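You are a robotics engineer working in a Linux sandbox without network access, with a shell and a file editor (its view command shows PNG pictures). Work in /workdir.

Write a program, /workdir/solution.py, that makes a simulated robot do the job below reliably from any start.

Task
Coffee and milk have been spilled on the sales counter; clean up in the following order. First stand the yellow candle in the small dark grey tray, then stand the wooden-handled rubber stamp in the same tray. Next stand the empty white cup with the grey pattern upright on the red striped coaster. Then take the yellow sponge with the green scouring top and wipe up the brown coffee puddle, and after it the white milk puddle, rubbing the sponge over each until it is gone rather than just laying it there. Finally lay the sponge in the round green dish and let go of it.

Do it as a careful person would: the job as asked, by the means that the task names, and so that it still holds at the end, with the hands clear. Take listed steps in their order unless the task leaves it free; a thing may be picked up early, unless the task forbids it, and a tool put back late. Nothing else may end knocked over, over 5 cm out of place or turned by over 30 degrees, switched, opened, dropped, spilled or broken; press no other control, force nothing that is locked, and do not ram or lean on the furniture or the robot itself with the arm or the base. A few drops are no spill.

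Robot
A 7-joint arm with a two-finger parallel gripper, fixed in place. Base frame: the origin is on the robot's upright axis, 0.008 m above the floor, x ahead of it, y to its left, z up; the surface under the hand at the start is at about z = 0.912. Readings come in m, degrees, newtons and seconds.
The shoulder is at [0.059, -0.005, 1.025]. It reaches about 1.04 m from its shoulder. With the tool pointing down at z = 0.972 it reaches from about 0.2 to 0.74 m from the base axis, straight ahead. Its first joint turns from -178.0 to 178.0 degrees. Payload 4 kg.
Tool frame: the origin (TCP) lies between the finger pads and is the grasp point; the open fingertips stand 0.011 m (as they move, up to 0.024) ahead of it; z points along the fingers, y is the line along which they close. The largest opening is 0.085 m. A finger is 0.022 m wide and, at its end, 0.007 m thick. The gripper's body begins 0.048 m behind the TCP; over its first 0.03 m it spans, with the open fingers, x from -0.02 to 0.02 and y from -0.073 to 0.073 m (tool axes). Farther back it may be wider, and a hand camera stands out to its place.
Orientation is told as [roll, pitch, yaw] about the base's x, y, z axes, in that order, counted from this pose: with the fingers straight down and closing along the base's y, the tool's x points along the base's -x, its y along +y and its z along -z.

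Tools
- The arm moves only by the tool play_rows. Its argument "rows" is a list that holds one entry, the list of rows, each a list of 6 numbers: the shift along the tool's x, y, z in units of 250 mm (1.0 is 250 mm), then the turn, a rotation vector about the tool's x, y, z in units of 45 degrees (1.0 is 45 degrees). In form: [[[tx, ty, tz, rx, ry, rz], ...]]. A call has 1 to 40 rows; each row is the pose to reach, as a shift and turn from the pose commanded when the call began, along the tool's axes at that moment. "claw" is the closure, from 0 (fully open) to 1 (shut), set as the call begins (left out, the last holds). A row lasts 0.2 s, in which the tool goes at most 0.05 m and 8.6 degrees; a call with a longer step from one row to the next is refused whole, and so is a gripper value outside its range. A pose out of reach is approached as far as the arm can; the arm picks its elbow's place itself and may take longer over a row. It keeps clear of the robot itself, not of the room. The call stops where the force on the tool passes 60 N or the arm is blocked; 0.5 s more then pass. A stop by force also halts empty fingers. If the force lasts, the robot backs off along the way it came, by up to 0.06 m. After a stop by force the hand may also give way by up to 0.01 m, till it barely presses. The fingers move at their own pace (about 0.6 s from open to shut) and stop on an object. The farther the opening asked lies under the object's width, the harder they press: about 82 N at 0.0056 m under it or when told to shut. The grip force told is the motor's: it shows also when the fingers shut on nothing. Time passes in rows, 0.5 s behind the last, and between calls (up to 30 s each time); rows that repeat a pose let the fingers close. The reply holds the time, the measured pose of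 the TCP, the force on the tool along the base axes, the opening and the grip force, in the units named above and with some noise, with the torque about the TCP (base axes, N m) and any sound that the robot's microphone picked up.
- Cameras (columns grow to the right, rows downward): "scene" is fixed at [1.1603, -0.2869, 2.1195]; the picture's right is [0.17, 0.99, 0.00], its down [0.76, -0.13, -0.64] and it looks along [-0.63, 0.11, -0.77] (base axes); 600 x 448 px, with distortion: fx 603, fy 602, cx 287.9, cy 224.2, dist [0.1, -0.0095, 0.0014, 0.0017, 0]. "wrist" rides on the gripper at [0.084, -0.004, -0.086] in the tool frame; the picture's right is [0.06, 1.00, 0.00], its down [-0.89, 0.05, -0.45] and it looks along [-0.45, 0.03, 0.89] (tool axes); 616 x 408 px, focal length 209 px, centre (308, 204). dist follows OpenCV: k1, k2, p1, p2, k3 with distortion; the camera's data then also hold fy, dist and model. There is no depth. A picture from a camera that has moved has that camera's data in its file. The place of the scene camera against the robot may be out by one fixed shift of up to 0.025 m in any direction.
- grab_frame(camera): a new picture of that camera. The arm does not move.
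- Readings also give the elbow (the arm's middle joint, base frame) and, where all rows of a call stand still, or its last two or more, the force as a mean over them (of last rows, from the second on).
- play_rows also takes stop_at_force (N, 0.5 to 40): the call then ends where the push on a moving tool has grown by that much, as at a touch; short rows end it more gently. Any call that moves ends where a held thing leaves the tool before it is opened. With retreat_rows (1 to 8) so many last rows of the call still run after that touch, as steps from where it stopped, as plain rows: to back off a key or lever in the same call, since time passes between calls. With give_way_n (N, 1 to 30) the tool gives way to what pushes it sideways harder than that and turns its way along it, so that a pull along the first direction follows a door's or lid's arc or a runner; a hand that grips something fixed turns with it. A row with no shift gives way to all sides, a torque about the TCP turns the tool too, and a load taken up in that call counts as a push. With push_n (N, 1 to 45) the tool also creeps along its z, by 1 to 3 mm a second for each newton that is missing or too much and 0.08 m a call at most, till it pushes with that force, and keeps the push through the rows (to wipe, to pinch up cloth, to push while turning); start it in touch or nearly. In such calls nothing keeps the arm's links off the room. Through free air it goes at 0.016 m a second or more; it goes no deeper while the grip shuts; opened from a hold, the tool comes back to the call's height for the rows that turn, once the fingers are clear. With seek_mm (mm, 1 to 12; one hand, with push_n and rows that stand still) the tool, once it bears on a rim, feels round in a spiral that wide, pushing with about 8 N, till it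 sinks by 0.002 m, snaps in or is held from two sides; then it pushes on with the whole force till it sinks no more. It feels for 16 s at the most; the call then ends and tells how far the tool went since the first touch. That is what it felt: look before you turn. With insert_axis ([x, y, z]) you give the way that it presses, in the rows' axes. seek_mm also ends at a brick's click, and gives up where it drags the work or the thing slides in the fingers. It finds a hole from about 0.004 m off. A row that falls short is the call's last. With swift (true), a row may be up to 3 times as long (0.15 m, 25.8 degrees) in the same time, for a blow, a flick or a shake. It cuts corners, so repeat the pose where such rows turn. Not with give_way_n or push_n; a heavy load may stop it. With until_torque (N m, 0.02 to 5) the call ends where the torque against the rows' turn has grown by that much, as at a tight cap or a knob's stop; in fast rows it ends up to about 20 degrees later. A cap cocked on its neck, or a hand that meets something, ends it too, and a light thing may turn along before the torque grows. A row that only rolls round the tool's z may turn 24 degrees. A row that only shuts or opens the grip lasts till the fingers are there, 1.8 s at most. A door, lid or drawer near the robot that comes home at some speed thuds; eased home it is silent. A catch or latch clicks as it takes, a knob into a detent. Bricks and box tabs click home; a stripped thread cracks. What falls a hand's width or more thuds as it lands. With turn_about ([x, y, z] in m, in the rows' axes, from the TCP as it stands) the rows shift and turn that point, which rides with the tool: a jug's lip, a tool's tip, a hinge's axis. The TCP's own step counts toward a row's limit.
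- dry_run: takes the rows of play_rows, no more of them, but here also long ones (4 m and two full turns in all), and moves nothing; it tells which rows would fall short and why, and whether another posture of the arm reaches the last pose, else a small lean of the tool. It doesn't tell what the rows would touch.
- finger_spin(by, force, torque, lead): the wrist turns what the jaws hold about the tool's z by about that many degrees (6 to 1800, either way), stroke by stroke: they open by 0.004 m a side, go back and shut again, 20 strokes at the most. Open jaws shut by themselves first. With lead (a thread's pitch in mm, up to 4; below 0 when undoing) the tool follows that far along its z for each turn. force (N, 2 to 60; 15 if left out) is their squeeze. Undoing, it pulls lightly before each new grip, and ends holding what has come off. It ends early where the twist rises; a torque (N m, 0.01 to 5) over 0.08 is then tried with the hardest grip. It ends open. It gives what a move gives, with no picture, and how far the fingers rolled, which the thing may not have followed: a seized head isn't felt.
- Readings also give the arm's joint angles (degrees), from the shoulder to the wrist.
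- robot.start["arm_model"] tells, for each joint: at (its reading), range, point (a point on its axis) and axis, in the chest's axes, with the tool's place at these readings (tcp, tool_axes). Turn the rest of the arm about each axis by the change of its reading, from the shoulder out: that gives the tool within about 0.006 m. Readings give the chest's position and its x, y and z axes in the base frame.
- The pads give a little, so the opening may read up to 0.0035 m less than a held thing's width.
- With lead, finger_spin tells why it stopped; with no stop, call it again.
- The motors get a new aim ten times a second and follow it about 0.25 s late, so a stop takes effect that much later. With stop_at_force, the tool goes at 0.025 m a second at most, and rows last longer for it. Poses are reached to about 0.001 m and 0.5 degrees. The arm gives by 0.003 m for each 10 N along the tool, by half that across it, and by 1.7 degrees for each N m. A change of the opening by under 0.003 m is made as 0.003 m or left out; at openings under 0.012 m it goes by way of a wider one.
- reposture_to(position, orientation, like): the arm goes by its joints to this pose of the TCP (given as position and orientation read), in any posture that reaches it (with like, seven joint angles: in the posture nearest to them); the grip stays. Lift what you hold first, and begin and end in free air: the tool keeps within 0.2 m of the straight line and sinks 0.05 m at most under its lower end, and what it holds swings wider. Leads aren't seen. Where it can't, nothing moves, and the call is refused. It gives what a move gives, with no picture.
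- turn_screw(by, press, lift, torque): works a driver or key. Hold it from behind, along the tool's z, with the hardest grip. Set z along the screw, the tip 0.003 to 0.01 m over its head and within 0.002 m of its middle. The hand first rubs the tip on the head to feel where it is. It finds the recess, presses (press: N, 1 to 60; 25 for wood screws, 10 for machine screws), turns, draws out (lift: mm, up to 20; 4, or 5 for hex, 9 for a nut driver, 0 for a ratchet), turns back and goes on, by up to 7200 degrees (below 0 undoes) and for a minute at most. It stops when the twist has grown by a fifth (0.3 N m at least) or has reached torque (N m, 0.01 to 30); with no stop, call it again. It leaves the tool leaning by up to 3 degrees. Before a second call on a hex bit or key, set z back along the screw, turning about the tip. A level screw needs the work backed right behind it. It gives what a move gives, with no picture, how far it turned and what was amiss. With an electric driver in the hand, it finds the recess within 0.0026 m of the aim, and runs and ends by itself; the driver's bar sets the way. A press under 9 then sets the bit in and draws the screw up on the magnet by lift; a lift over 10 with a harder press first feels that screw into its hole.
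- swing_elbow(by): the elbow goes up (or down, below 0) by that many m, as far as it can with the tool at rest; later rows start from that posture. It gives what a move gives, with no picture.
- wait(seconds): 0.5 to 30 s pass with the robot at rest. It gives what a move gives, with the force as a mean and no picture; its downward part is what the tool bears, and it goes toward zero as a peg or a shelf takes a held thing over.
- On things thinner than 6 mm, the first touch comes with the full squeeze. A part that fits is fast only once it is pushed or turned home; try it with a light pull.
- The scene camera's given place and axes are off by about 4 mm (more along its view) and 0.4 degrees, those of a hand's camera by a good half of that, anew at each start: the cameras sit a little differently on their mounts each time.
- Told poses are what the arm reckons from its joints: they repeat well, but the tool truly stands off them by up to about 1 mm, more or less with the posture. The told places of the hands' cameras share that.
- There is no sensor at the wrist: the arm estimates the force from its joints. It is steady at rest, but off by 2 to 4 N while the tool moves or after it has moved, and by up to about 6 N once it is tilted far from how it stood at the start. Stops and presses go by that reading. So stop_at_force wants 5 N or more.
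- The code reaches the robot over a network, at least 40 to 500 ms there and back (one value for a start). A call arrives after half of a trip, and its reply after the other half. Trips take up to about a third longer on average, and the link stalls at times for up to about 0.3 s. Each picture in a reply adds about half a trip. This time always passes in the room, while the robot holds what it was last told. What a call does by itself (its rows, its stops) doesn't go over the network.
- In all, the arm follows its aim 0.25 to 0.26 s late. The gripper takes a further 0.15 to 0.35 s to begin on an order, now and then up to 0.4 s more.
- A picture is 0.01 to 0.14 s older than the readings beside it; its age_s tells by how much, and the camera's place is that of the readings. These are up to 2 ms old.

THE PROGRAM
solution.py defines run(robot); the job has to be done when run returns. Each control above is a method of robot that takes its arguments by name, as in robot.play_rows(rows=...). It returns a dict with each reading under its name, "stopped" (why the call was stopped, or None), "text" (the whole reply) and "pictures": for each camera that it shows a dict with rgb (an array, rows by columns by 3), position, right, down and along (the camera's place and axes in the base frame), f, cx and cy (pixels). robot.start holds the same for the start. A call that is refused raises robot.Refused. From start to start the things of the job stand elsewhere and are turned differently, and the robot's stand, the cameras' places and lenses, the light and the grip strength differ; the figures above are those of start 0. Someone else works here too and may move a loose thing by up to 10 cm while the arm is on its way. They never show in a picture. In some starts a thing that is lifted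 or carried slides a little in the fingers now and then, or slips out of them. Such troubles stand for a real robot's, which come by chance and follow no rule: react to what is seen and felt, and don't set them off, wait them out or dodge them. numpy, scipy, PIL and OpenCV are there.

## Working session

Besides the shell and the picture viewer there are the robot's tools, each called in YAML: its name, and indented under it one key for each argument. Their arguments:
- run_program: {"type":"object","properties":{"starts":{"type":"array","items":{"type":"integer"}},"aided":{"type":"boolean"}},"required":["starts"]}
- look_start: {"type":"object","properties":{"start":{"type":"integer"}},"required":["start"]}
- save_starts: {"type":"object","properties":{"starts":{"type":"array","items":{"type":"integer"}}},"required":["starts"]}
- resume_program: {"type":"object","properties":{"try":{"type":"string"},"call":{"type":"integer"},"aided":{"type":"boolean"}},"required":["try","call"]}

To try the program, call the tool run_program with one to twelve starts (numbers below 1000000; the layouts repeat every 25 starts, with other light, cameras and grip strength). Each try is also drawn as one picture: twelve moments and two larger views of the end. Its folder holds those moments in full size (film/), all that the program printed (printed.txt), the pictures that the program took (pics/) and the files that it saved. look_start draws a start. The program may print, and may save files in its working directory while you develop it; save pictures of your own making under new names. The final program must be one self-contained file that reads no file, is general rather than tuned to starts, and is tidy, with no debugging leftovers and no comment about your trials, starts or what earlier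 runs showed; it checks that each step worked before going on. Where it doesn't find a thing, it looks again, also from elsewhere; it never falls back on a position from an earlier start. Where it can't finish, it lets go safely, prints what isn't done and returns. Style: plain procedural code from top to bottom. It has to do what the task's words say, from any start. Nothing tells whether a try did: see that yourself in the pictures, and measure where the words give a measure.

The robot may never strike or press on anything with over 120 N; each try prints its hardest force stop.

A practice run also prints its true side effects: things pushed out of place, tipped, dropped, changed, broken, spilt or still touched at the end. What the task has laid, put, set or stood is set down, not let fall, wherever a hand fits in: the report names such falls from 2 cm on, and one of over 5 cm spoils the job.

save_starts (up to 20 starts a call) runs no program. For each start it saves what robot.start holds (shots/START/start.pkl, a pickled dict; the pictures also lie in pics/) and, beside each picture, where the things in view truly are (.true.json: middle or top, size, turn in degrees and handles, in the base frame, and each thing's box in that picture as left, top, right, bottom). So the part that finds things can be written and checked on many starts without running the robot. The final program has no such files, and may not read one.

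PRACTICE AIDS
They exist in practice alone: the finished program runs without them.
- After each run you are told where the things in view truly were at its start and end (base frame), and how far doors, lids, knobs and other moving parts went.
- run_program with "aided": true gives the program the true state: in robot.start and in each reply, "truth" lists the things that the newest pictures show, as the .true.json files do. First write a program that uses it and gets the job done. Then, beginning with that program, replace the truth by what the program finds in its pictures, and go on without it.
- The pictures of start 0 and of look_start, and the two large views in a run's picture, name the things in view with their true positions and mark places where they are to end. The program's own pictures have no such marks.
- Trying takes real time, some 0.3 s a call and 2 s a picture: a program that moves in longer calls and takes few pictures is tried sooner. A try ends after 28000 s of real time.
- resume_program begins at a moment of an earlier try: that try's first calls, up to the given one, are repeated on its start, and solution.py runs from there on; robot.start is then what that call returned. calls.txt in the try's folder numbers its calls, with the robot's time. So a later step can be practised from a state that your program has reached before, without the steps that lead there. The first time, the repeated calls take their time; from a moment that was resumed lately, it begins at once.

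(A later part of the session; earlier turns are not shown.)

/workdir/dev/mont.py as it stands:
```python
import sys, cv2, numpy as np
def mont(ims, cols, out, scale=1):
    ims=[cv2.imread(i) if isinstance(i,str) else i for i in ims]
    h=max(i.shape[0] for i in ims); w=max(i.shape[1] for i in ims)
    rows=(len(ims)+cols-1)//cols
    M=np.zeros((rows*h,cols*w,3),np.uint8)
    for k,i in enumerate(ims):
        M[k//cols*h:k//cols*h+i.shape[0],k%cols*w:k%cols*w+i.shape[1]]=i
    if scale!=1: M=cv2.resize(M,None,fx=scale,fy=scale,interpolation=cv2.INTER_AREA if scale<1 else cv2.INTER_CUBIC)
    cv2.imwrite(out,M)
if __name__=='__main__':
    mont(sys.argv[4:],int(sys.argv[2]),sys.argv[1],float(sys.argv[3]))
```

```bash
cd /workdir && sed -n 420,780p dev/main.py
```

```text
    xy = grid(middle, span + OUTLINES[name][-1][1] * 0.8, cell)
    layers = [edges_and_colour(views, name, xy, foot + height, cell) for height, _, _ in OUTLINES[name]]
    best = np.zeros((*xy.shape[:2], 3))
    for yaw, scale in itertools.product(yaws if OUTLINES[name][-1][2] else [0], scales):
        outline, colour = [], []
        for (_, length, width), (edges, fits, seen) in zip(OUTLINES[name], layers):
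            line, normal, inside, stretch = template(length * scale, np.multiply(width or 0, scale), yaw, cell)
            for part in [line * (stretch == k) for k in np.unique(stretch)] if all_round else [line]:
                part = part / part.sum()
                shown = spread(edges[..., 0], part * np.cos(2 * normal)) + spread(edges[..., 1], part * np.sin(2 * normal))
                outline.append(np.log(np.clip(shown + 0.2 * (1 - spread(seen, part)), 0.02, 0.6)))
            colour.append(spread(fits, inside) / np.maximum(spread(seen, inside), 0.2))
        score = np.exp(np.mean(outline, 0)) * np.minimum(np.mean(colour, 0) / 0.8, 1)
        better = score > best[..., 0]
        best[better, 0], best[better, 1:] = score[better], (yaw, scale)
    best[np.abs(xy - middle).max(-1) > span] = 0
    return xy, best


def search_cell(name):
    return float(np.interp(OUTLINES[name][-1][1], (0.078, 0.09, 0.2, 0.3), (0.0025, 0.004, 0.004, 0.006)))


def foot_height(job, name, xy):
    """The height of what a thing at that place stands on."""
    for holder, height in INSIDE_HEIGHT.items():
        if name not in INSIDE_HEIGHT and holder in job["things"] and outside_by(xy, job["things"][holder]) < 0:
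            return job["counter"] + height
    return job["counter"]


def uncluttered(job, views, shape):
    """The views without the other things that already stand in a holder."""
    placed = [name for name in GRASPS if name != job["held"] and not shape.endswith(name)
              and any(depth_in(job, name, holder) > 0 for holder in INSIDE_HEIGHT)]
    return [hiding(view, [corners(job, name) for name in placed]) for view in views]


def depth_in(job, name, holder):
    """How far the thing's middle was last seen inside the holder's edge."""
    if name not in job["things"] or holder not in job["things"]:
        return -np.inf
    return -outside_by(job["things"][name]["xy"], job["things"][holder])


def likeliest(things):
    return max(things, key=lambda thing: thing["score"])


def sure(thing):
    return thing["score"] > SURE.get(thing["shape"], 0.24)


def refine(job, views, name, guess):
    views = uncluttered(job, views, name)
    xy, fits = match(views, name, foot_height(job, name, guess["xy"]), guess["xy"], 0.009, search_cell(name) / 2,
                     guess["yaw"] + np.arange(-6, 7, 1.5), guess["scale"] + np.array([-0.03, 0, 0.03]), True)
    at = np.unravel_index(fits[..., 0].argmax(), xy.shape[:2])
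    score, yaw, scale = fits[at]
    return {"shape": name, "xy": xy[at].astype(float), "yaw": yaw, "scale": scale if name == "tray" else 1.0, "score": score}


def find(job, views, name, middle=(0.35, 0.0), span=0.8):
    """The likeliest place of a thing on the counter, with its score."""
    scales = (0.93, 1.0, 1.07) if name == "tray" else (1.0,)
    yaws = range(0, 360 if np.ndim(OUTLINES[name][-1][2]) else 180, 6 if OUTLINES[name][-1][1] > 0.15 else 10)
    views = uncluttered(job, views, name)
    xy, fits = match(views, name, job["counter"], np.array(middle), span, search_cell(name), yaws, scales, False)
    fits[~on_map(job["top"], xy)] = 0
    found = [{"shape": name, "xy": np.array(middle), "yaw": 0.0, "scale": 1.0, "score": 0.0}]
    enough = 0.55 * fits[..., 0].max()
    while len(found) <= 10 and fits[..., 0].max() > enough:
        at = np.unravel_index(fits[..., 0].argmax(), xy.shape[:2])
        found.append(refine(job, views, name, {"xy": xy[at], "yaw": fits[at][1], "scale": fits[at][2]}))
        fits[np.linalg.norm(xy - xy[at], axis=-1) < 0.025] = 0
    return likeliest(found)


def sweep(job):
    """Pictures of the whole counter, from near and far in turn."""
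    angles = np.linspace(-75, 75, 11) * (1 if bearing(here(job)) < 0 else -1)
    return [look_from(job, around(angle, 0.33, 1.22, 10) if k % 2 else around(angle, 0.45, 1.25, 27))
            for k, angle in enumerate(angles)]


def wick_shows(job, xy, yaw):
    """Look how clearly a pale wick sticks out of that end of the lying candle."""
    view = look_down_on(job, xy + 0.06 * unit(yaw))
    along, across = np.meshgrid(np.linspace(0.046, 0.052, 7), np.linspace(-0.009, 0.009, 19))
    strip = xy + along[..., None] * unit(yaw) + across[..., None] * unit(yaw + 90)
    blue = from_above(view, strip, job["counter"] + 0.028, view["log"])[1][..., 2].mean(1)
    return (blue[4:-4] - np.maximum(blue[:-8], blue[8:])).max()


def find_fallen(job, views, name, xy):
    """Look for a thing on its side, and then again from straight above. Its yaw points to its top."""
    shapes = [shape for shape in OUTLINES if shape.endswith(" " + name)]
    found = likeliest(find(job, views, shape, xy, 0.14) for shape in shapes)
    if found["score"] > 0.13:
        views = [look_down_on(job, found["xy"])]
        found = likeliest(find(job, views, shape, found["xy"], 0.025) for shape in shapes)
    if name == "candle" and sure(found):
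        found["yaw"] = max(found["yaw"] + np.array([0, 180]), key=lambda yaw: wick_shows(job, found["xy"], yaw))
    return found


def locate(job, name):
    """Look for a thing where it was last seen, then from either side, then over the whole counter."""
    xy, may_fall = job["things"][name]["xy"], name in LYING_GRASPS
    for again in (False,) if job["held"] else (False, True):
        if again:
            views = sweep(job)
            guess = find(job, views, name)
            if may_fall and not sure(guess):
                guess = likeliest([guess, find(job, views, "lying " + name, xy, 0.35)])
            xy = guess["xy"] if guess["score"] > 0.12 else xy
        views = []
        for side in (0, 0.07, -0.07):
            views.append(look_past_load(job, xy) if job["held"] else look_at(job, xy, side))
            found = find(job, views[-2:], name, xy, 0.14 + abs(side))
            if side < 0 and may_fall and not sure(found):
                found = find_fallen(job, views, name, xy)
            if sure(found) and (side or np.linalg.norm(found["xy"] - xy) < 0.015):
                job["things"][name] = found
                return found
    raise Trouble(f"the {name} was not found")


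def counter_height(views):
    """The height at which the grain of the wood coincides in all views."""
    xy = grid((0.4, 0), 0.7, 0.004)
    images = [(view["log"][..., 1].copy(), coloured(view, "wood")) for view in views]

    def agreement(z):
        total = squares = count = 0
        for view, pair in zip(views, images):
            seen, log, wood = from_above(view, xy, z, *pair)
            use = cv2.erode(seen, np.ones((7, 7))) * (cv2.blur(wood, (9, 9)) > 0.4)
            grain = np.tanh((log - cv2.GaussianBlur(log, (0, 0), 2)) / 0.02) * use
            total, squares, count = total + grain, squares + grain ** 2, count + use
        return (total ** 2 - squares).sum() / (squares * (count - 1)).sum()

    z = max(np.arange(0.86, 0.98, 0.004), key=agreement)
    return float(max(z + np.linspace(-0.003, 0.003, 7), key=agreement))


def height_bound(job, views):
    """How high things on the map can be at most: a line of sight that ends on bare wood passes over them."""
    heights = np.arange(0, 0.165, 0.01)
    free = np.zeros((len(heights), *MAP.shape[:2]), bool)
    for view in views:
        wood = cv2.morphologyEx(coloured(view, "wood") * view["seen"], cv2.MORPH_OPEN, np.ones((5, 5)))
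        for k, height in enumerate(heights):
            free[k] |= from_above(view, MAP, job["counter"] + height, wood)[1] > 0.9
    clear = free[:-3] & free[1:-2] & free[2:-1] & free[3:]
    clear[-1] = True
    return heights[clear.argmax(0)].astype(np.float32)


def colour_share(job, views, name, xy):
    """For places on the counter, the share of the views that show that colour there."""
    layers = np.array([from_above(view, xy, job["counter"], coloured(view, name) * view["seen"]) for view in views])
    return layers[:, 1].sum(0) / (layers[:, 0].sum(0) + 0.01)


def open_counter(job):
    """The part of the counter's top that neither the register nor a thing of the job takes up."""
    free = cv2.erode(job["top"].astype(np.uint8), disc(0.02)) > 0
    for name, thing in job["things"].items():
        free &= outside_by(MAP, thing) > 0.008
    return free


def find_puddle(job, views, name):
    """As a layer of the map, the patch of that colour most like a puddle: broad, on bare wood, near the register."""
    wet = ((colour_share(job, views, name, MAP) > 0.45) & open_counter(job)).astype(np.uint8)
    wet = cv2.morphologyEx(cv2.morphologyEx(wet, cv2.MORPH_CLOSE, disc(0.005)), cv2.MORPH_OPEN, disc(0.01))
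    wood = colour_share(job, views, "wood", MAP)
    best, most = np.zeros_like(wet), 0.45
    for contour in cv2.findContours(wet, cv2.RETR_EXTERNAL, cv2.CHAIN_APPROX_SIMPLE)[0]:
        patch = cv2.fillConvexPoly(np.zeros_like(wet), cv2.convexHull(contour), 1)
        points, rim = MAP[patch > 0], cv2.dilate(patch, disc(0.025)) > cv2.dilate(patch, disc(0.005))
        breadth = min(cv2.distanceTransform(patch, cv2.DIST_L2, 3).max() * MAP_CELL / 0.028, 1)
        nearness = np.interp(np.linalg.norm(points.mean(0) - job["register"]), (0.35, 0.7), (1, 0.3))
        score = wood[rim].mean() * wet[patch > 0].mean() * breadth ** 2 * nearness
        if score > most and np.ptp(points, axis=0).max() < 0.15:
            best, most = patch, score
    return best


def residue(job, views, name):
    """The points in and near a puddle's place that still show its colour, from wherever they are seen."""
    xy = grid(MAP[job["puddles"][name] > 0].mean(0), 0.09, 0.002)
    near = on_map(cv2.dilate(job["puddles"][name], disc(0.012)) * open_counter(job), xy)
    wet = (colour_share(job, views, name, xy) > 0.85) * near
    return xy[cv2.morphologyEx(wet, cv2.MORPH_OPEN, np.ones((2, 2))) > 0]


def misfit(job, view, holder):
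    """The area on which the view shows bare wood inside the holder's last outline, or its colour outside."""
    place = job["things"][holder]
    xy = grid(place["xy"], 0.16, 0.002)
    seen, wood, own = from_above(uncluttered(job, [view], holder)[0], xy, job["counter"] + OUTLINES[holder][0][0],
                                 coloured(view, "wood"), coloured(view, holder))
    distance = outside_by(xy, place)
    beside = (distance > 0.015) & (distance < 0.06) & on_map(open_counter(job) & (job["fixtures"] == 0), xy)
    wrong = cv2.morphologyEx(seen * np.where(distance < -0.005, wood * (1 - own), own * (1 - wood) * beside), cv2.MORPH_OPEN, np.ones((4, 4)))
    return wrong.sum() * 0.002 ** 2


def survey(job, views):
    """Map the counter: its height, the fixtures, the things and the puddles."""
    job["counter"] = counter_height(views)
    keypad = find(job, views, "keypad")
    if keypad["score"] < 0.12:
        raise Trouble("the cash register was not found")
    job["register"] = keypad["xy"]
    inward = min((wrap(keypad["yaw"] + turn) for turn in (-90, 90)), key=lambda a: abs(a - bearing(keypad["xy"])))
    depth, across = ((MAP - keypad["xy"]) @ unit(inward + turn) for turn in (0, 90))
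    wood = colour_share(job, views, "wood", MAP) > 0.7
    edge = np.percentile(depth[wood & (np.abs(across) < 0.5) & (depth > -0.45)], 1)
    fixtures = np.zeros(depth.shape, np.float32)
    for front, back, half_width, height in REGISTER:
        fixtures[(depth > front) & (depth < back) & (np.abs(across) < half_width)] = height
    job["top"] = (depth > edge - 0.01) & (fixtures == 0)
    for name in (*INSIDE_HEIGHT, *GRASPS):
        job["things"][name] = find(job, views, name)
    unexplained = open_counter(job) & (depth > edge + 0.02)
    for name in ("coffee", "milk"):
        job["puddles"][name] = find_puddle(job, views, name)
        unexplained &= cv2.dilate(job["puddles"][name], disc(0.02)) == 0
    others = cv2.morphologyEx(height_bound(job, views) * unexplained, cv2.MORPH_OPEN, disc(0.01))
    job["fixtures"] = np.maximum(fixtures, np.where(others > 0, np.maximum(others, 0.05), 0)).astype(np.float32)


# Planning

def obstacles(job, *but):
    """The heights on the counter without the named things, for each of several margins by which they are widened."""
    heights = job["fixtures"].copy()
    for name, puddle in job["puddles"].items():
        heights = np.maximum(heights, puddle * np.float32(0 if name in but else 0.003))
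    for name, thing in job["things"].items():
        if name not in but and thing["score"] > 0:
            top = foot_height(job, name, thing["xy"]) - job["counter"] + TOPS[thing["shape"]]
            heights = np.maximum(heights, np.float32(top) * (outside_by(MAP, thing) < 0.002))
    return {margin: cv2.dilate(heights, disc(margin)) for margin in (0.005, 0.01, 0.02, 0.035)}


def clear_heights(job, poses, margin=0.01):
    """For each pose, the lowest height at which the hand and what it holds stay clear of what is under them."""
    poses, layer = np.array(poses), obstacles(job, job["held"])[margin]
    axes, need = tool_axes(poses), -np.inf
    for point in [*hand_points(job["reading"]["grip_width"]), *(job["grasp"]["corners"] if job["held"] else [])]:
        offset = axes @ point
        need = np.maximum(need, on_map(layer, poses[:, :3] + offset) - offset[:, 2])
    return job["counter"] + CLEARANCE + need


def well_inside(job, poses):
    """For each pose, whether a thing that slipped there would stay on the counter."""
    return on_map(cv2.erode((job["top"] | (job["fixtures"] > 0)).astype(np.uint8), disc(0.06)), poses)


def crowding(job, heights, points):
    """A cost for points (in the last two axes) that come near obstacles; from about 10 on they may touch."""
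    cost = 0
    for (margin, layer), weight in zip(heights.items(), (3000, 500, 80, 15)):
        under = on_map(layer, points)
        depth = np.where(under > 0, under + margin + job["counter"] - points[..., 2], 0).max(-1)
        cost = cost + weight * (np.clip(depth, 0, 0.01) + 0.1 * np.maximum(depth, 0))
    return cost


def pose_cost(job, heights, points, pose):
    spare = min(spare_reach(pose), spare_reach(raised(pose, 0.07)))
    if spare < 0:
        return 1000 - 1000 * spare
    cramped = crowding(job, heights, pose[:3] + points @ tool_axes(pose).T)
    cramped += (3 + cramped) * sum(np.all(np.abs(pose - failed) < (0.01, 0.01, 0.01, 25, 5, 3)) for failed in job["failed"])
    return cramped + 15 * max(0.08 - spare, 0) + (abs(pose[3] - bearing(pose)) / 150) ** 2 + (pose[5] / 5) ** 2


def hand_pose(job, name, xy, heading, lean, roll=0):
    """The hand's pose at a thing that stands at xy. A rolled hand also keeps a little to the side it leans to."""
    return np.array([*xy - 0.0004 * roll * unit(heading + 90), foot_height(job, name, xy) + GRASPS[name][0], heading, lean, roll])


def spots(job, name, holder):
    """Where the thing may be set down, the best place first: in the tray a free end, else the middle."""
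    place = job["things"][holder]
    if holder != "tray":
        return [place["xy"]]
    reach = place["scale"] * OUTLINES["tray"][0][1] / 2 - (0.048 if name == "candle" else 0.053)
    ends = [place["xy"] + side * reach * unit(place["yaw"]) for side in (-1, 1)]
    other = "stamp" if name == "candle" else "candle"
    ends.sort(key=lambda end: -np.linalg.norm(end - job["things"][other]["xy"]))
    return ends[:1] if depth_in(job, other, "tray") > 0 else ends


def cheapest(choices):
    return min(choices, key=lambda choice: choice[0])


def roomy_places(job, heights):
    """A few places within easy reach where the counter is bare the farthest round, the best first."""
    room = cv2.distanceTransform((job["top"] & (heights[0.005] == 0)).astype(np.uint8), cv2.DIST_L2, 3)
    room *= np.abs(np.linalg.norm(MAP - SHOULDER[:2], axis=-1) - 0.49) < 0.16
    room *= np.linalg.norm(MAP - job["register"], axis=-1) < 0.55
    places = []
    for _ in range(6):
        places.append(MAP.reshape(-1, 2)[room.argmax()].astype(float))
        room *= np.linalg.norm(MAP - places[-1], axis=-1) > 0.05
    return places


def plan_way(job, start, goal):
    """Poses from start to goal that go round what is high, turn where there is room and keep over the counter."""
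    places = grid((start + goal) / 2, np.abs(goal - start)[:2].max() / 2 + 0.1, 0.0125)
    turns = np.linspace(start[2:], goal[2:], 2 + int(np.abs(goal - start)[3:].max() / 15))
    index = np.indices((len(turns), *places.shape[:2])).reshape(3, -1).T
    poses = np.hstack([places[index[:, 1], index[:, 2]], turns[index[:, 0]]])
    toll = 1 + 5.0 * (well_inside(job, poses) == 0)
    for margin, scale in ((0.005, 0.02), (0.02, 0.05)):
        poses[:, 2] = clear_heights(job, poses, margin)
        toll += ((poses[:, 2] - poses[:, 2].min()) / scale) ** 2 + 10000 * (spare_reach(poses) < 0)
    a, b = cKDTree(index).query_pairs(1.8, output_type="ndarray").T
    costs = (toll[a] + toll[b]) * np.linalg.norm(index[a] - index[b], axis=1)
    first, last = (np.linalg.norm((poses - end) * (1, 1, 0, 1, 1, 1), axis=1).argmin() for end in (start, goal))
    onward = dijkstra(coo_matrix((costs, (a, b)), (len(poses),) * 2), False, last, return_predecessors=True)[1]
    nodes = [first]
    while nodes[-1] != last:
        nodes.append(onward[nodes[-1]])
    way = np.array([start, *poses[nodes[1:-1]], goal])
    return np.array(through([start, *(way[:-2] + way[1:-1] + way[2:]) / 3, goal], 0.09))


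def plan_release(job, name, places, lean, heights):
    """The cheapest (cost, pose) at which to stand a thing on one of the places, with the hand leaning so."""
    points = hand_points(GRASPS[name][1])
    poses = [(rank, hand_pose(job, name, xy, bearing(xy) + turn, lean)) for rank, xy in enumerate(places) for turn in TURNS]
    return cheapest((2 * rank + pose_cost(job, heights, points, pose), pose) for rank, pose in poses)


def plan_grasp(job, name, holder):
    """The grasp that leaves the most room and reach, both here and where the thing is to go."""
    thing, points = job["things"][name], hand_points(GRASPS[name][1])
    at_holder = obstacles(job, name, holder)
    heights = at_holder if depth_in(job, name, holder) > -0.02 else obstacles(job, name)
    headings, leans, rolls = bearing(thing["xy"]) + np.arange(-150, 151, 10), (0, 10, 20, 30, 40), (0,)
    if name == "sponge":
        headings, leans, rolls = thing["yaw"] + np.arange(-360, 361, 180), (0, 10, 20, 30), range(-10, 11, 5)
    choices = []
    for lean in leans:
        later = plan_release(job, name, spots(job, name, holder), lean, at_holder)[0]
        later += (lean / (10 if name == "sponge" else 40)) ** 2
        poses = [hand_pose(job, name, thing["xy"], heading, lean, roll) for heading in headings for roll in rolls]
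        choices += [(later + pose_cost(job, heights, points, pose), pose) for pose in poses]
    return dict(zip(("cost", "pose"), cheapest(choices)))
```

```bash
cd /workdir && sed -n 780,1110p dev/main.py
```

```text
def lying_grasps(job, name, xy, yaw, heights):
    """Each (cost, pose, lean at which it would be upright) for taking a thing that lies at xy, its top towards yaw."""
    points = hand_points(GRASPS[name][1])
    height = OUTLINES["lying " + name][0][0]
    middle = np.array([*xy + LYING_GRASPS[name] * unit(yaw), foot_height(job, name, xy) + height])
    grasps = []
    for about, lean in itertools.product((0, 180), range(-30, 61, 10)):
        pose = np.array([*middle, bearing(xy) + wrap(yaw + about - bearing(xy)), lean, 0])
        pose[:3] -= max(0.004, (0.029 - height) / np.cos(np.radians(min(lean, 30)))) * tool_axes(pose)[:, 2]
        grasps.append((pose_cost(job, heights, points, pose) + (lean / 40) ** 2, pose, lean + 90 - about))
    return grasps


def plan_righting(job, name):
    """A grasp of a lying thing and the pose at which to let go again: upright, or else lying more handily."""
    thing, heights = job["things"][name], obstacles(job, name)
    places = sorted(roomy_places(job, heights)[:4], key=lambda xy: np.linalg.norm(xy - thing["xy"]))
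    upright = {lean: plan_release(job, name, places, lean, heights) for lean in (-40, -30, 60, 70)}
    grasps = lying_grasps(job, name, thing["xy"], thing["yaw"], heights)
    choices = [(cost + upright[lean][0], pose, raised(upright[lean][1], -0.004)) for cost, pose, lean in grasps if lean in upright]
    for (rank, xy), yaw in itertools.product(enumerate(places), range(0, 360, 20)):
        there = lying_grasps(job, name, xy, yaw, heights)
        later = 8 + 2 * rank + 2 * min(cost + upright[lean][0] for cost, _, lean in there if lean in upright)
        choices += [(later + first[0] + second[0], first[1], second[1]) for first, second in zip(grasps, there)]
    return dict(zip(("cost", "pose", "then"), cheapest(choices)))


# Picking up and setting down

def slide_sponge(job):
    """Hook the shut fingers behind the sponge and draw it to where there is more room to take it."""
    sponge, heights = job["things"]["sponge"], obstacles(job, "sponge")
    body = np.vstack([hand_points(GRASPS["sponge"][1]), SPONGE_SOLE]) @ tool_axes([0, 0, 0, sponge["yaw"], 0, 0]).T
    body = body[body[:, 2] < 0.06] + [*sponge["xy"], job["counter"] + 0.026]
    shifts = [(way, np.append(0.035 * unit(way + off), 0)) for way in sponge["yaw"] + np.array([-90, 90]) for off in (0, -20, 20)]
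    _, way, shift = cheapest((crowding(job, heights, body + shift), way, shift) for way, shift in shifts)
    tips = np.array([*sponge["xy"] - 0.039 * unit(way), job["counter"] + 0.017])
    poses = [np.array([*tips, bearing(tips) + wrap(way + side * 90 - bearing(tips)), 0, side * 35]) for side in (-1, 1)]
    pose = min(poses, key=lambda pose: abs(pose[3] - bearing(pose)))
    pose[:3] -= TIPS * tool_axes(pose)[:, 2]
    set_opening(job, 0)
    travel(job, raised(pose, 0.07))
    play(job, steps_to(here(job), pose, 0.02), stop_at_force=10)
    play(job, steps_to(here(job), here(job) + [*shift, 0, 0, 0], 0.02), stop_at_force=15)
    move(job, raised(here(job), 0.07), speed=0.06)
    set_opening(job, GRASPS["sponge"][1])


def look_about(job, name, holder):
    """See again where the holder stands, and the other things near it or near the thing that is to go there."""
    ends = np.array([job["things"][end]["xy"] for end in (name, holder)])
    for other, thing in list(job["things"].items()):
        if other != name and np.linalg.norm(ends - thing["xy"], axis=1).min() < 0.2:
            locate(job, other)


def approach(job, name, holder):
    """Bring the open hand over a thing, and make sure from close by that it is still there."""
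    before = np.inf
    for attempt in range(7):
        thing = locate(job, name)
        job["grasp"] = grasp = plan_grasp(job, name, holder) if thing["shape"] == name else plan_righting(job, name)
        if grasp["cost"] >= 1000:
            raise Trouble(f"the {name} or the {holder} is out of reach")
        if name == "sponge" and grasp["cost"] > 7 and attempt < 3:
            slide_sponge(job)
            continue
        set_opening(job, GRASPS[name][1])
        travel(job, raised(grasp["pose"], 0.07))
        if "then" in grasp:
            return
        close = refine(job, [snap(job)], name, thing)
        if close["score"] > 0.15 and np.linalg.norm(close["xy"] - thing["xy"]) < 0.008:
            grasp["pose"][:2] += 0.7 * (close["xy"] - thing["xy"])
            return
        if np.linalg.norm(thing["xy"] - before) < 0.005:
            return
        before = thing["xy"]
    raise Trouble(f"the {name} does not stay where it was seen")


def pick_up(job, name, holder):
    _, opening, _, asked = GRASPS[name]
    approach(job, name, holder)
    pose = job["grasp"]["pose"]
    job["failed"].append(pose)
    if play(job, steps_to(here(job), pose, 0.02), stop_at_force=9):
        move(job, raised(here(job), 0.05))
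        raise Trouble(f"the hand met something on its way down to the {name}")
    set_opening(job, asked)
    if not holds(job, name):
        set_opening(job, opening)
        move(job, raised(here(job), 0.06))
        raise Trouble(f"the fingers missed the {name}")
    job["failed"].pop()
    job["grasp"]["corners"] = (corners(job, name) - pose[:3]) @ tool_axes([*pose[:5], 0])
    job["held"] = name


def carry(job, goal):
    """Bring the held thing over the goal pose, never higher than it has to be."""
    way = plan_way(job, here(job), goal)
    need = cv2.dilate(clear_heights(job, way, 0.005), np.ones((5, 1))).ravel()
    way[:, 2] = np.clip(need, np.linspace(0, goal[2] + CLEARANCE, len(way)), job["counter"] + 0.24)
    move(job, *map(within_reach, way), speed=0.09)


def let_go(job):
    name, job["held"] = job["held"], None
    job["things"][name]["xy"] = here(job)[:2]
    set_opening(job, GRASPS[name][1])
    move(job, raised(here(job), 0.065), speed=0.06)


def lower_and_let_go(job, pose):
    if here(job)[2] > pose[2] + 0.04:
        move(job, raised(pose, 0.03), speed=0.06)
    if not touch_down(job, here(job)[2] - pose[2] + 0.022):
        raise Trouble(f"nothing bore the {job['held']}")
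    let_go(job)


def set_down(job, name, holder):
    """Carry the held thing over its holder, see that the holder is still there, and set the thing down."""
    for _ in range(3):
        heights, before = obstacles(job, name, holder), job["things"][holder]["xy"]
        cost, pose = plan_release(job, name, spots(job, name, holder), job["grasp"]["pose"][4], heights)
        if cost >= 1000:
            raise Trouble(f"the {holder} is out of reach with this grasp")
        carry(job, pose)
        if misfit(job, snap(job), holder) > 0.0002:
            if np.linalg.norm(locate(job, holder)["xy"] - before) > 0.008:
                continue
            carry(job, pose)
        lower_and_let_go(job, pose)
        return
    raise Trouble(f"the {holder} does not stay where it was seen")


def is_in(job, name, holder):
    """Look whether the thing stands well inside the holder."""
    upright = locate(job, name)["shape"] == name
    locate(job, holder)
    return upright and depth_in(job, name, holder) > 0.03


def pick_up_upright(job, name, holder):
    """Take hold of a thing; if it has fallen over, stand it up on the counter first."""
    for _ in range(4):
        pick_up(job, name, holder)
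        if "then" not in job["grasp"]:
            return
        carry(job, job["grasp"]["then"])
        lower_and_let_go(job, job["grasp"]["then"])
    raise Trouble(f"the {name} would not stand up")


def put(job, name, holder):
    """Bring a thing into its holder."""
    if job["held"] != name:
        look_about(job, name, holder)
        pick_up_upright(job, name, holder)
    set_down(job, name, holder)
    if not is_in(job, name, holder):
        raise Trouble(f"the {name} does not stand well inside the {holder}")


def confirm(job, name, holder):
    """See that a thing is still in its holder, and put it back if not."""
    if not is_in(job, name, holder):
        put(job, name, holder)


# Wiping

def plan_strokes(job, name, points):
    """Pairs of poses between which to rub, so that the sponge passes over the points and the hand meets nothing."""
    heights, middle = obstacles(job, "sponge", name), points.mean(0)
    body = np.vstack([hand_points(GRASPS["sponge"][3]), SPONGE_SOLE])
    places = np.insert(grid(middle, 0.08, MAP_CELL).reshape(-1, 2), 2, job["counter"] + 0.026, axis=1)
    aims = np.vstack([points + 0.008 * unit(angle) for angle in range(0, 360, 90)])
    lean, choices = job["grasp"]["pose"][4], []
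    for heading in bearing(middle) + TURNS:
        costs = crowding(job, heights, places[:, None] + body @ tool_axes([0, 0, 0, heading, lean, 0]).T)
        free, axes = places[costs < 8], np.array([unit(heading), unit(heading + 90)]).T
        if len(free):
            gaps = np.linalg.norm((aims[:, None] - free[:, :2]) @ axes / (0.042, 0.024), axis=-1)
            cost = gaps.min(1).max() + gaps.min(1).mean() + abs(heading - here(job)[3]) / 2000
            choices.append((cost, heading, axes, free[gaps.argmin(1)]))
    if not choices:
        raise Trouble(f"there is no room to wipe up the {name}")
    _, heading, axes, stops = min(choices, key=lambda choice: choice[0])
    along, across = (stops[:, :2] @ axes).T
    strokes = []
    for line in np.linspace(along.min() + 0.006, along.max() - 0.006, 2 + int(np.ptp(along) / 0.025)):
        ends = [(np.maximum(np.abs(along - line), 0.006) * 10 + side * across).argmin() for side in (-1, 1)]
        strokes.append([np.array([*stops[end], heading, lean, 0]) for end in ends])
    return strokes


def rub(job, strokes):
    """Press the sponge on the counter and rub to and fro along each stroke, from the first to the last and back."""
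    first = raised(strokes[0][0], 0.006)
    carry(job, first)
    move(job, raised(first, 0.016), speed=0.06)
    if not touch_down(job, 0.034):
        raise Trouble("the sponge did not meet the counter")
    for ends in strokes + strokes[::-1]:
        move(job, *[raised(end, here(job)[2] - end[2]) for end in ends + ends[:1]], speed=0.06, push_n=8)
    move(job, raised(here(job), 0.04), speed=0.06)


def locate_puddle(job, name):
    """Outline a puddle from close by; if it isn't known or isn't there, search the whole counter for it."""
    for again in (False, True):
        if again:
            job["puddles"][name] = find_puddle(job, sweep(job), name)
        if job["puddles"][name].any():
            found = find_puddle(job, look_round(job, MAP[job["puddles"][name] > 0].mean(0)), name)
            if found.any() or again:
                job["puddles"][name] |= found
                return
    raise Trouble(f"the {name} puddle was not found")


def wipe(job, name):
    """Rub a puddle away with the sponge, looking after each round for what is left."""
    if job["held"] != "sponge":
        look_about(job, "sponge", "dish")
        pick_up(job, "sponge", "dish")
    points = MAP[job["puddles"][name] > 0]
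    middle = points.mean(0)
    for _ in range(3):
        rub(job, plan_strokes(job, name, points))
        views = [look_past_load(job, middle)]
        if len(residue(job, views, name)):
            views.append(look_past_load(job, middle))
        points = residue(job, views, name)
        if len(points) < 5:
            break
    if len(points) > 40:
        raise Trouble(f"some {name} is left")
    del job["puddles"][name]


# The job

def free_hand(job):
    """Set down what is held, where it was taken from if the arm gets there; then open the fingers and rise."""
    if job["held"]:
        with contextlib.suppress(Trouble):
            carry(job, job["grasp"]["pose"])
    if job["held"]:
        touch_down(job, here(job)[2] - job["counter"])
        let_go(job)
    set_opening(job, max(job["reading"]["grip_width"], 0.034))
    pose = here(job)
    move(job, within_reach(raised(pose, max(job["counter"] + 0.15 - pose[2], 0))), speed=0.08)


def persist(job, step, *what):
    """Attempt a step several times. Returns whether it worked."""
    for _ in range(5):
        try:
            step(job, *what)
            return True
        except (Trouble, job["robot"].Refused) as trouble:
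            print(f"Trouble: {trouble}.")
        try:
            free_hand(job)
        except (Trouble, job["robot"].Refused) as trouble:
            print(f"Trouble while freeing the hand: {trouble}.")
    return False


def feel_counter(job):
    """Measure the counter's height by touching it with the fingertips where there is most room."""
    heights, points = obstacles(job), hand_points(0.03)
    xy = roomy_places(job, heights)[0]
    poses = [np.array([*xy, job["counter"] + TIPS, bearing(xy) + turn, 0, 0]) for turn in TURNS]
    pose = min(poses, key=lambda pose: pose_cost(job, heights, points, pose))
    set_opening(job, 0.03)
    travel(job, raised(pose, 0.1))
    touched = not play(job, steps_to(here(job), raised(pose, 0.01), 0.025), stop_at_force=9) and touch_down(job, 0.024)
    height = here(job)[2] - TIPS
    move(job, raised(pose, 0.1))
    if not touched:
        raise Trouble("the counter was not felt where it was seen")
    job["counter"] = height


def prepare(job):
    start = here(job)
    move(job, within_reach(raised(start, max(1.2 - start[2], 0))), claw=0.0)
    straighten(job, around(bearing(start), 0.4, 1.25, 25))
    survey(job, sweep(job))
    feel_counter(job)


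def withdraw(job):
    travel(job, around(bearing(here(job)), 0.35, job["counter"] + 0.26, 10))


def run(robot):
    job = {"robot": robot, "reading": robot.start, "held": None, "things": {}, "puddles": {}, "failed": [], "counter": 0.93,
           "wood": (26, 0.66, 0.8), "top": np.ones(MAP.shape[:2], bool), "fixtures": np.zeros(MAP.shape[:2], np.float32)}
    steps = [("look the counter over", prepare),
             ("stand the candle in the tray", put, "candle", "tray"),
             ("stand the stamp in the tray", put, "stamp", "tray"),
             ("stand the cup on the coaster", put, "cup", "coaster"),
             ("find the coffee", locate_puddle, "coffee"),
             ("find the milk", locate_puddle, "milk"),
             ("wipe up the coffee", wipe, "coffee"),
             ("wipe up the milk", wipe, "milk"),
             ("lay the sponge in the dish", put, "sponge", "dish"),
             ("check the cup again", confirm, "cup", "coaster"),
             ("check the candle again", confirm, "candle", "tray"),
             ("check the stamp again", confirm, "stamp", "tray")]
    while steps and persist(job, *steps[0][1:]):
        print(f"Done: {steps.pop(0)[0]}.")
    persist(job, withdraw)
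    for step in steps:
        print(f"Not done: {step[0]}.")
```

```bash
cd /workdir && cat dev/shim.py dev/common.py dev/show.py dev/ends.py dev/slides.py dev/ed.py dev/build.sh
```

```text
# ---- development shim (not part of the final program)
import pickle as _pk, traceback as _tb
_TR = []
def _f(x):
    if isinstance(x, dict):
        return 'job' if 'robot' in x else 'view' if 'tone' in x else '{' + ' '.join(f'{k}={_f(v)}' for k, v in x.items()) + '}'
    if isinstance(x, np.ndarray): return str(np.round(x.astype(float), 3).tolist()) if x.size <= 8 else f'arr{x.shape}'
    if isinstance(x, (list, tuple)): return '(' + ','.join(map(_f, x)) + ')' if len(x) <= 4 else f'list{len(x)}'
    if isinstance(x, (float, np.floating)): return f'{x:.3f}'
    return str(x)
def _trace(name):
    fn = globals()[name]
    def g(*a, **k):
        _trace.depth += 1
        try: r = fn(*a, **k)
        finally: _trace.depth -= 1
        if _trace.depth == 0: _TR.append(f"   {name} {' '.join(x for x in a if isinstance(x, str))} -> {_f(r)}")
        return r
    globals()[name] = g
_trace.depth = 0
for _n in 'find refine plan_grasp plan_release counter_height find_puddle plan_strokes residue plan_righting wick_shows misfit'.split():
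    if _n in globals(): _trace(_n)
class _Rec:
    def __init__(s, robot): s.r = robot; s.start = robot.start; s.Refused = robot.Refused; s.log = [('start', {}, robot.start)]
    def __getattr__(s, n):
        def call(**k):
            try: r = getattr(s.r, n)(**k)
            except s.Refused as e:
                s.log.append((n, k, str(e))); _TR.append(f'{len(s.log)-1} {n} REFUSED {e}'); raise
            s.log.append((n, k, r))
            o = {a: b for a, b in k.items() if a not in ('rows', 'position', 'orientation', 'like')}
            _TR.append(f"{len(s.log)-1} {n[:4]} {_f(o)}" + ('' if 'position' not in r else f" t{r['time_s']} {_f(np.array(r['position']))} {[round(x) for x in r['orientation']]} F{r['contact_force']} w{r['grip_width']} g{r['grip_force']} {(r['stopped'] or '')[:70]} {[v for a, v in r.items() if 'sound' in a or 'hear' in a] or ''}").replace(', ', ','))
            return r
        return call
_run = run
_print = print
def print(*a):
    _TR.append('PRINT ' + ' '.join(map(str, a))); _print(*a)
def run(robot):
    rec = _Rec(robot)
    try: _run(rec)
    finally:
        _pk.dump(rec.log, open('rec.pkl', 'wb')); open('trace.txt', 'w').write('\n'.join(_TR) + '\n')
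import pickle, glob, numpy as np, cv2, sys
sys.path.insert(0,'/workdir'); sys.path.insert(0,'/workdir/dev')
from mont import mont
def load(d):
    L=pickle.load(open(d+'/log.pkl','rb')); T={}
    for e in L:
        for t in e[1].get('truth',[]): T.setdefault(t['name'],t)
    return [(e[0],e[1]['pictures']['wrist']) for e in L if 'wrist' in e[1]['pictures']], T
RUNS=sorted(glob.glob('/workdir/runs/006_*'),key=lambda s:int(s.split('start')[1]))
def proj(v,P):
    d=np.asarray(P)-v['position']; z=np.maximum(d@v['along'],1e-3)
    return np.stack([v['cx']+v['f']*(d@v['right'])/z, v['cy']+v['f']*(d@v['down'])/z],-1)
NAMES=dict(candle='beeswax candle',tray='jewellery tray',stamp='rubber stamp',cup='white dye cup',coaster='felted coaster',sponge='sponge',dish='glazed dish')
from scipy.spatial.transform import Rotation
def loadv(d,vis):
    L=pickle.load(open(d+'/log.pkl','rb')); out=[]
    for tag,g,r in L:
        if 'wrist' not in g['pictures']: continue
        R=Rotation.from_euler('xyz',r['orientation'],degrees=True).as_matrix()@np.diag([-1.,1,-1])
        v=vis.make_view(g['pictures']['wrist'],[c@R.T+r['position'] for c in vis.hand_parts(r['grip_width'])]); v['rgb']=g['pictures']['wrist']['rgb']
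        out.append((tag,v))
    return out, load(d)[1]
def newjob(M): return {"robot": None, "reading": None, "held": None, "things": {}, "puddles": {}, "failed": [], "counter": 0.93, "wood": (26, 0.66, 0.8), "top": np.ones(M.MAP.shape[:2], bool)}
def mviews(d,M,job):
    import os
    out=[]
    if os.path.exists(d+'/log.pkl'):
        for tag,g,r in pickle.load(open(d+'/log.pkl','rb')):
            if 'wrist' not in g['pictures']: continue
            job['reading']=r; v=M.make_view(job,g['pictures']['wrist']); v['rgb']=g['pictures']['wrist']['rgb']; v['tag']=tag; v['reading']=r; out.append(v)
    else:
        for i,(n,k,r) in enumerate(pickle.load(open(d+'/rec.pkl','rb'))):
            if isinstance(r,str): continue
            if 'position' in r: job['reading']=r
            if n=='grab_frame' and 'wrist' in r['pictures']:
                v=M.make_view(job,r['pictures']['wrist']); v['rgb']=r['pictures']['wrist']['rgb']; v['tag']='survey' if len(out)<11 else i; v['call']=i; v['reading']=job['reading']; v['pic']=r['pictures']['wrist']; out.append(v)
    return out
def getjob(d,M):
    import os
    job=newjob(M); job['fixtures']=np.zeros(M.MAP.shape[:2],np.float32); V=mviews(d,M,job)
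    if os.path.exists(d+'/job2.pkl'): return pickle.load(open(d+'/job2.pkl','rb')),V
    M.survey(job,[v for v in V if v['tag']=='survey']); pickle.dump(job,open(d+'/job2.pkl','wb')); return job,V
def truth(s):
    import json
    return {t['name']:t for f in ('scene','wrist') for t in json.load(open(f'/workdir/shots/{s}/pics/000_{f}.true.json'))['things']}
import sys,pickle
sys.path.insert(0,'/workdir/dev')
from mont import mont
import cv2
ims=[]
for a in sys.argv[3:]:
    d,c=a.split(':'); L=pickle.load(open('/workdir/runs/'+d+'/rec.pkl','rb'))
    for i in c.split(','):
        im=list(L[int(i)][2]['pictures'].values())[0]['rgb'][...,::-1].copy(); cv2.putText(im,d+':'+i,(4,400),0,.6,(0,255,0),2); ims.append(im)
mont(ims,int(sys.argv[1]),'/workdir/dev/a.png',float(sys.argv[2]))
import sys,glob,cv2
sys.path.insert(0,'/workdir/dev')
from mont import mont
ims=[]
for d in sorted(glob.glob(f'/workdir/runs/{sys.argv[1]}_*')):
    im=cv2.imread(sorted(glob.glob(d+'/film/*'))[-1]); print(im.shape)
    cv2.putText(im,d.split('/')[-1],(4,20),0,.6,(0,255,0),2); ims.append(im)
mont(ims,int(sys.argv[2]),'/workdir/dev/a.png',float(sys.argv[3]))
import pickle,glob,numpy as np,sys
for d in sorted(glob.glob(f'/workdir/runs/{sys.argv[1]}_*')):
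    L=pickle.load(open(d+'/rec.pkl','rb')); out=[]; g=None; last=None; fm=0
    for i,(n,k,r) in enumerate(L):
        if not isinstance(r,dict) or 'position' not in r: continue
        if 'claw' in k:
            if g is not None: out.append(f"{i}:w{g['grip_width']*1000:.0f}/{last['grip_width']*1000:.0f} dz{(last['position'][2]-g['position'][2])*1000:.0f} F{fm:.0f}"); g=None
            if r['grip_force']>1.5 and r['grip_width']>.005: g=r; fm=0
        last=r; fm=max(fm,np.linalg.norm(r['contact_force']))
        for line in r['text'].split('\n'):
            if any(w in line for w in ('sound','hear','slid','slip','left the','short by')): out.append(f'[{i} {line[:90]}]')
    print(d.split('_')[-1],' '.join(out))
P='/workdir/dev/main.py'
def rep(a,b,n=1):
    s=open(P).read(); assert s.count(a)==n,(s.count(a),a); open(P,'w').write(s.replace(a,b))
def fn(name,new):
    "replace top-level function"
    import re
    s=open(P).read(); a=s.index(f'\ndef {name}(')+1; m=re.search(r'\n\n\n',s[a:]); b=a+m.start() if m else len(s.rstrip())
    open(P,'w').write(s[:a]+new.strip('\n')+s[b:] if new.strip() else s[:a]+s[b+3:])
cat /workdir/dev/main.py /workdir/dev/shim.py > /workdir/solution.py; python3 -c "import sys; sys.path.insert(0,'/workdir'); import solution"
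```

```bash
cd /workdir && ls runs/019_start38 runs/019_start38/film && cat runs/019_start38/printed.txt && sed -n 20,90p runs/019_start38/trace.txt | cut -c1-260
```

```text
runs/019_start38:
calls.txt
film
film.png
pics
printed.txt
rec.pkl
solution.py
trace.txt

runs/019_start38/film:
00_0s.png
01_27s.png
02_73s.png
03_100s.png
04_131s.png
05_206s.png
06_254s.png
07_332s.png
08_401s.png
09_502s.png
10_592s.png
11_711s.png
Done: look the counter over.
Trouble: the arm stopped: stopped in row 25: the arm was blocked; the commanded pose is now the measured one.
Done: stand the candle in the tray.
Done: stand the stamp in the tray.
Done: stand the cup on the coaster.
Done: find the coffee.
Done: find the milk.
Done: wipe up the coffee.
Done: wipe up the milk.
Done: lay the sponge in the dish.
Done: check the cup again.
Done: check the candle again.
Done: check the stamp again.
20 grab {camera=wrist}
21 play {} t37.6 [0.225,0.286,1.221] [0,10,-120] F[-2.0,0.0,0.1] w0.0853 g0.0  
22 grab {camera=wrist}
23 play {} t40.2 [0.176,0.435,1.25] [0,27,-105] F[-0.2,-1.4,-0.4] w0.0853 g0.1  
24 grab {camera=wrist}
   counter_height  -> 0.914
   find keypad -> {shape=keypad xy=[0.68, -0.063] yaw=84.000 scale=1.000 score=0.541}
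   find tray -> {shape=tray xy=[0.488, -0.496] yaw=84.000 scale=1.070 score=0.591}
   find coaster -> {shape=coaster xy=[0.508, 0.482] yaw=0.000 scale=1.000 score=0.584}
   find dish -> {shape=dish xy=[0.476, 0.304] yaw=0.000 scale=1.000 score=0.510}
   find candle -> {shape=candle xy=[0.375, -0.259] yaw=0.000 scale=1.000 score=0.431}
   find stamp -> {shape=stamp xy=[0.377, -0.419] yaw=120.000 scale=1.000 score=0.358}
   find cup -> {shape=cup xy=[0.584, 0.171] yaw=0.000 scale=1.000 score=0.493}
   find sponge -> {shape=sponge xy=[0.43, 0.11] yaw=81.500 scale=1.000 score=0.486}
   find_puddle coffee -> arr(361, 361)
   find_puddle milk -> arr(361, 361)
25 play {claw=0.647} t73.2 [0.177,0.434,1.25] [0,27,-105] F[-0.2,-1.5,-0.4] w0.0304 g0.1  
26 play {} t79.7 [0.486,-0.295,1.036] [0,0,160] F[0.0,-1.7,-1.2] w0.0304 g0.3  
27 play {stop_at_force=9} t84.1 [0.485,-0.294,0.947] [0,0,160] F[-0.4,-1.6,0.3] w0.0304 g0.0  
28 play {stop_at_force=6} t87.7 [0.485,-0.294,0.934] [0,0,160] F[-0.9,-0.1,-0.5] w0.0304 g0.3 stopped in row 13: the force on the tool changed by as much as was ask 
29 play {stop_at_force=6} t89.3 [0.485,-0.294,0.934] [0,0,160] F[-1.2,-0.1,-0.9] w0.0304 g0.1 stopped in row 4: the force on the tool changed by as much as was aske 
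30 play {} t91.0 [0.486,-0.295,1.038] [0,0,160] F[1.1,-2.1,-2.1] w0.0304 g0.1  
PRINT Done: look the counter over.
31 play {} t93.7 [0.4,-0.396,1.123] [0,29,130] F[1.3,-1.3,-1.2] w0.0304 g0.1  
32 grab {camera=wrist}
   find tray -> {shape=tray xy=[0.488, -0.496] yaw=82.500 scale=1.070 score=0.600}
33 play {} t99.8 [0.309,-0.327,1.134] [0,25,127] F[-0.2,-1.0,-1.7] w0.0304 g0.0  
34 grab {camera=wrist}
   find stamp -> {shape=stamp xy=[0.377, -0.419] yaw=123.000 scale=1.000 score=0.379}
35 play {} t110.8 [0.306,-0.202,1.145] [0,19,140] F[0.5,-1.4,-1.9] w0.0304 g0.2  
36 grab {camera=wrist}
   find candle -> {shape=candle xy=[0.374, -0.257] yaw=0.000 scale=1.000 score=0.515}
   plan_grasp candle tray -> {cost=0.744 pose=[0.374, -0.257, 0.979, -39.376, 30.0, 0.0]}
37 play {claw=0.035} t113.8 [0.306,-0.203,1.145] [0,19,140] F[0.5,-1.4,-1.8] w0.0819 g0.0  
38 play {} t115.7 [0.374,-0.257,1.048] [0,30,141] F[0.5,-0.2,-2.7] w0.0819 g0.0  
39 grab {camera=wrist}
   refine candle -> {shape=candle xy=[0.375, -0.259] yaw=0.000 scale=1.000 score=0.552}
40 play {stop_at_force=9} t120.8 [0.375,-0.258,0.979] [0,30,141] F[-1.6,0.2,0.3] w0.0819 g0.1  
41 play {claw=0.482} t123.0 [0.375,-0.258,0.979] [0,30,141] F[-1.0,0.9,1.0] w0.0549 g75.4  
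   plan_release candle -> (0.182,[0.48, -0.554, 0.985, -22.838, 30.0, 0.0])
42 play {} t130.6 [0.479,-0.555,1.018] [0,30,157] F[0.7,0.0,-3.4] w0.0549 g75.8  
43 grab {camera=wrist}
   misfit tray -> 0.001
44 play {} t135.2 [0.362,-0.533,1.0] [0,30,131] F[1.9,-1.6,0.3] w0.0541 g72.7  
45 grab {camera=wrist}
   find tray -> {shape=tray xy=[0.482, -0.502] yaw=84.000 scale=1.000 score=0.531}
   plan_release candle -> (0.152,[0.477, -0.554, 0.985, -38.046, 30.0, 0.0])
46 play {} t146.1 [0.471,-0.557,1.014] [1,29,142] F[-5.5,-0.3,-1.3] w0.0541 g72.3  
47 grab {camera=wrist}
   misfit tray -> 0.002
48 play {} t150.5 [0.362,-0.535,1.0] [-1,31,130] F[3.4,0.3,3.4] w0.0541 g72.8  
49 grab {camera=wrist}
   find tray -> {shape=tray xy=[0.534, -0.492] yaw=97.500 scale=1.000 score=0.513}
50 play {} t164.0 [0.501,-0.372,1.012] [0,29,145] F[-5.6,-1.1,-3.8] w0.0541 g71.9  
51 grab {camera=wrist}
   find tray -> {shape=tray xy=[0.57, -0.41] yaw=82.500 scale=0.960 score=0.371}
   plan_release candle -> (0.333,[0.576, -0.362, 0.985, -65.068, 30.0, 0.0])
52 play {} t181.5 [0.577,-0.361,1.128] [-1,30,115] F[-0.2,-2.2,-5.3] w0.0541 g71.8  
53 grab {camera=wrist}
   misfit tray -> 0.002
54 play {} t188.3 [0.449,-0.368,1.005] [-1,31,96] F[3.4,2.7,7.7] w0.0541 g72.0  
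55 grab {camera=wrist}
   find tray -> {shape=tray xy=[0.608, -0.408] yaw=69.000 scale=1.000 score=0.517}
56 play {} t205.9 [0.646,-0.323,1.007] [7,24,97] F[-3.4,0.0,-1.0] w0.0541 g71.6 stopped in row 25: the arm was blocked; the commanded pose is now the  
PRINT Trouble: the arm stopped: stopped in row 25: the arm was blocked; the commanded pose is now the measured one.
57 play {} t212.7 [0.381,-0.26,1.004] [-1,32,141] F[5.1,1.9,12.0] w0.0541 g72.0  
58 play {stop_at_force=6} t214.2 [0.381,-0.26,1.004] [-1,32,141] F[-0.1,-0.7,-0.6] w0.0541 g72.0 stopped in row 4: the force on the tool changed by as much as was aske 
59 play {stop_at_force=6} t215.8 [0.381,-0.26,1.004] [-1,32,141] F[0.8,-0.6,-1.2] w0.0541 g72.5 stopped in row 4: the force on the tool changed by as much as was aske 
60 play {claw=0.035} t217.9 [0.381,-0.26,1.004] [-1,32,141] F[0.6,-0.8,-1.3] w0.0819 g0.1  
61 play {} t219.9 [0.382,-0.26,1.069] [-1,32,141] F[0.6,-2.1,-0.5] w0.0819 g0.0  
62 play {claw=0.036} t221.6 [0.381,-0.26,1.069] [-1,32,141] F[0.5,-1.3,-0.8] w0.0819 g0.1  
```

```bash
cd /workdir && python3 dev/show.py 3 1 019_start38:39,43,45,47,49,51
```

```text
(no output)
```

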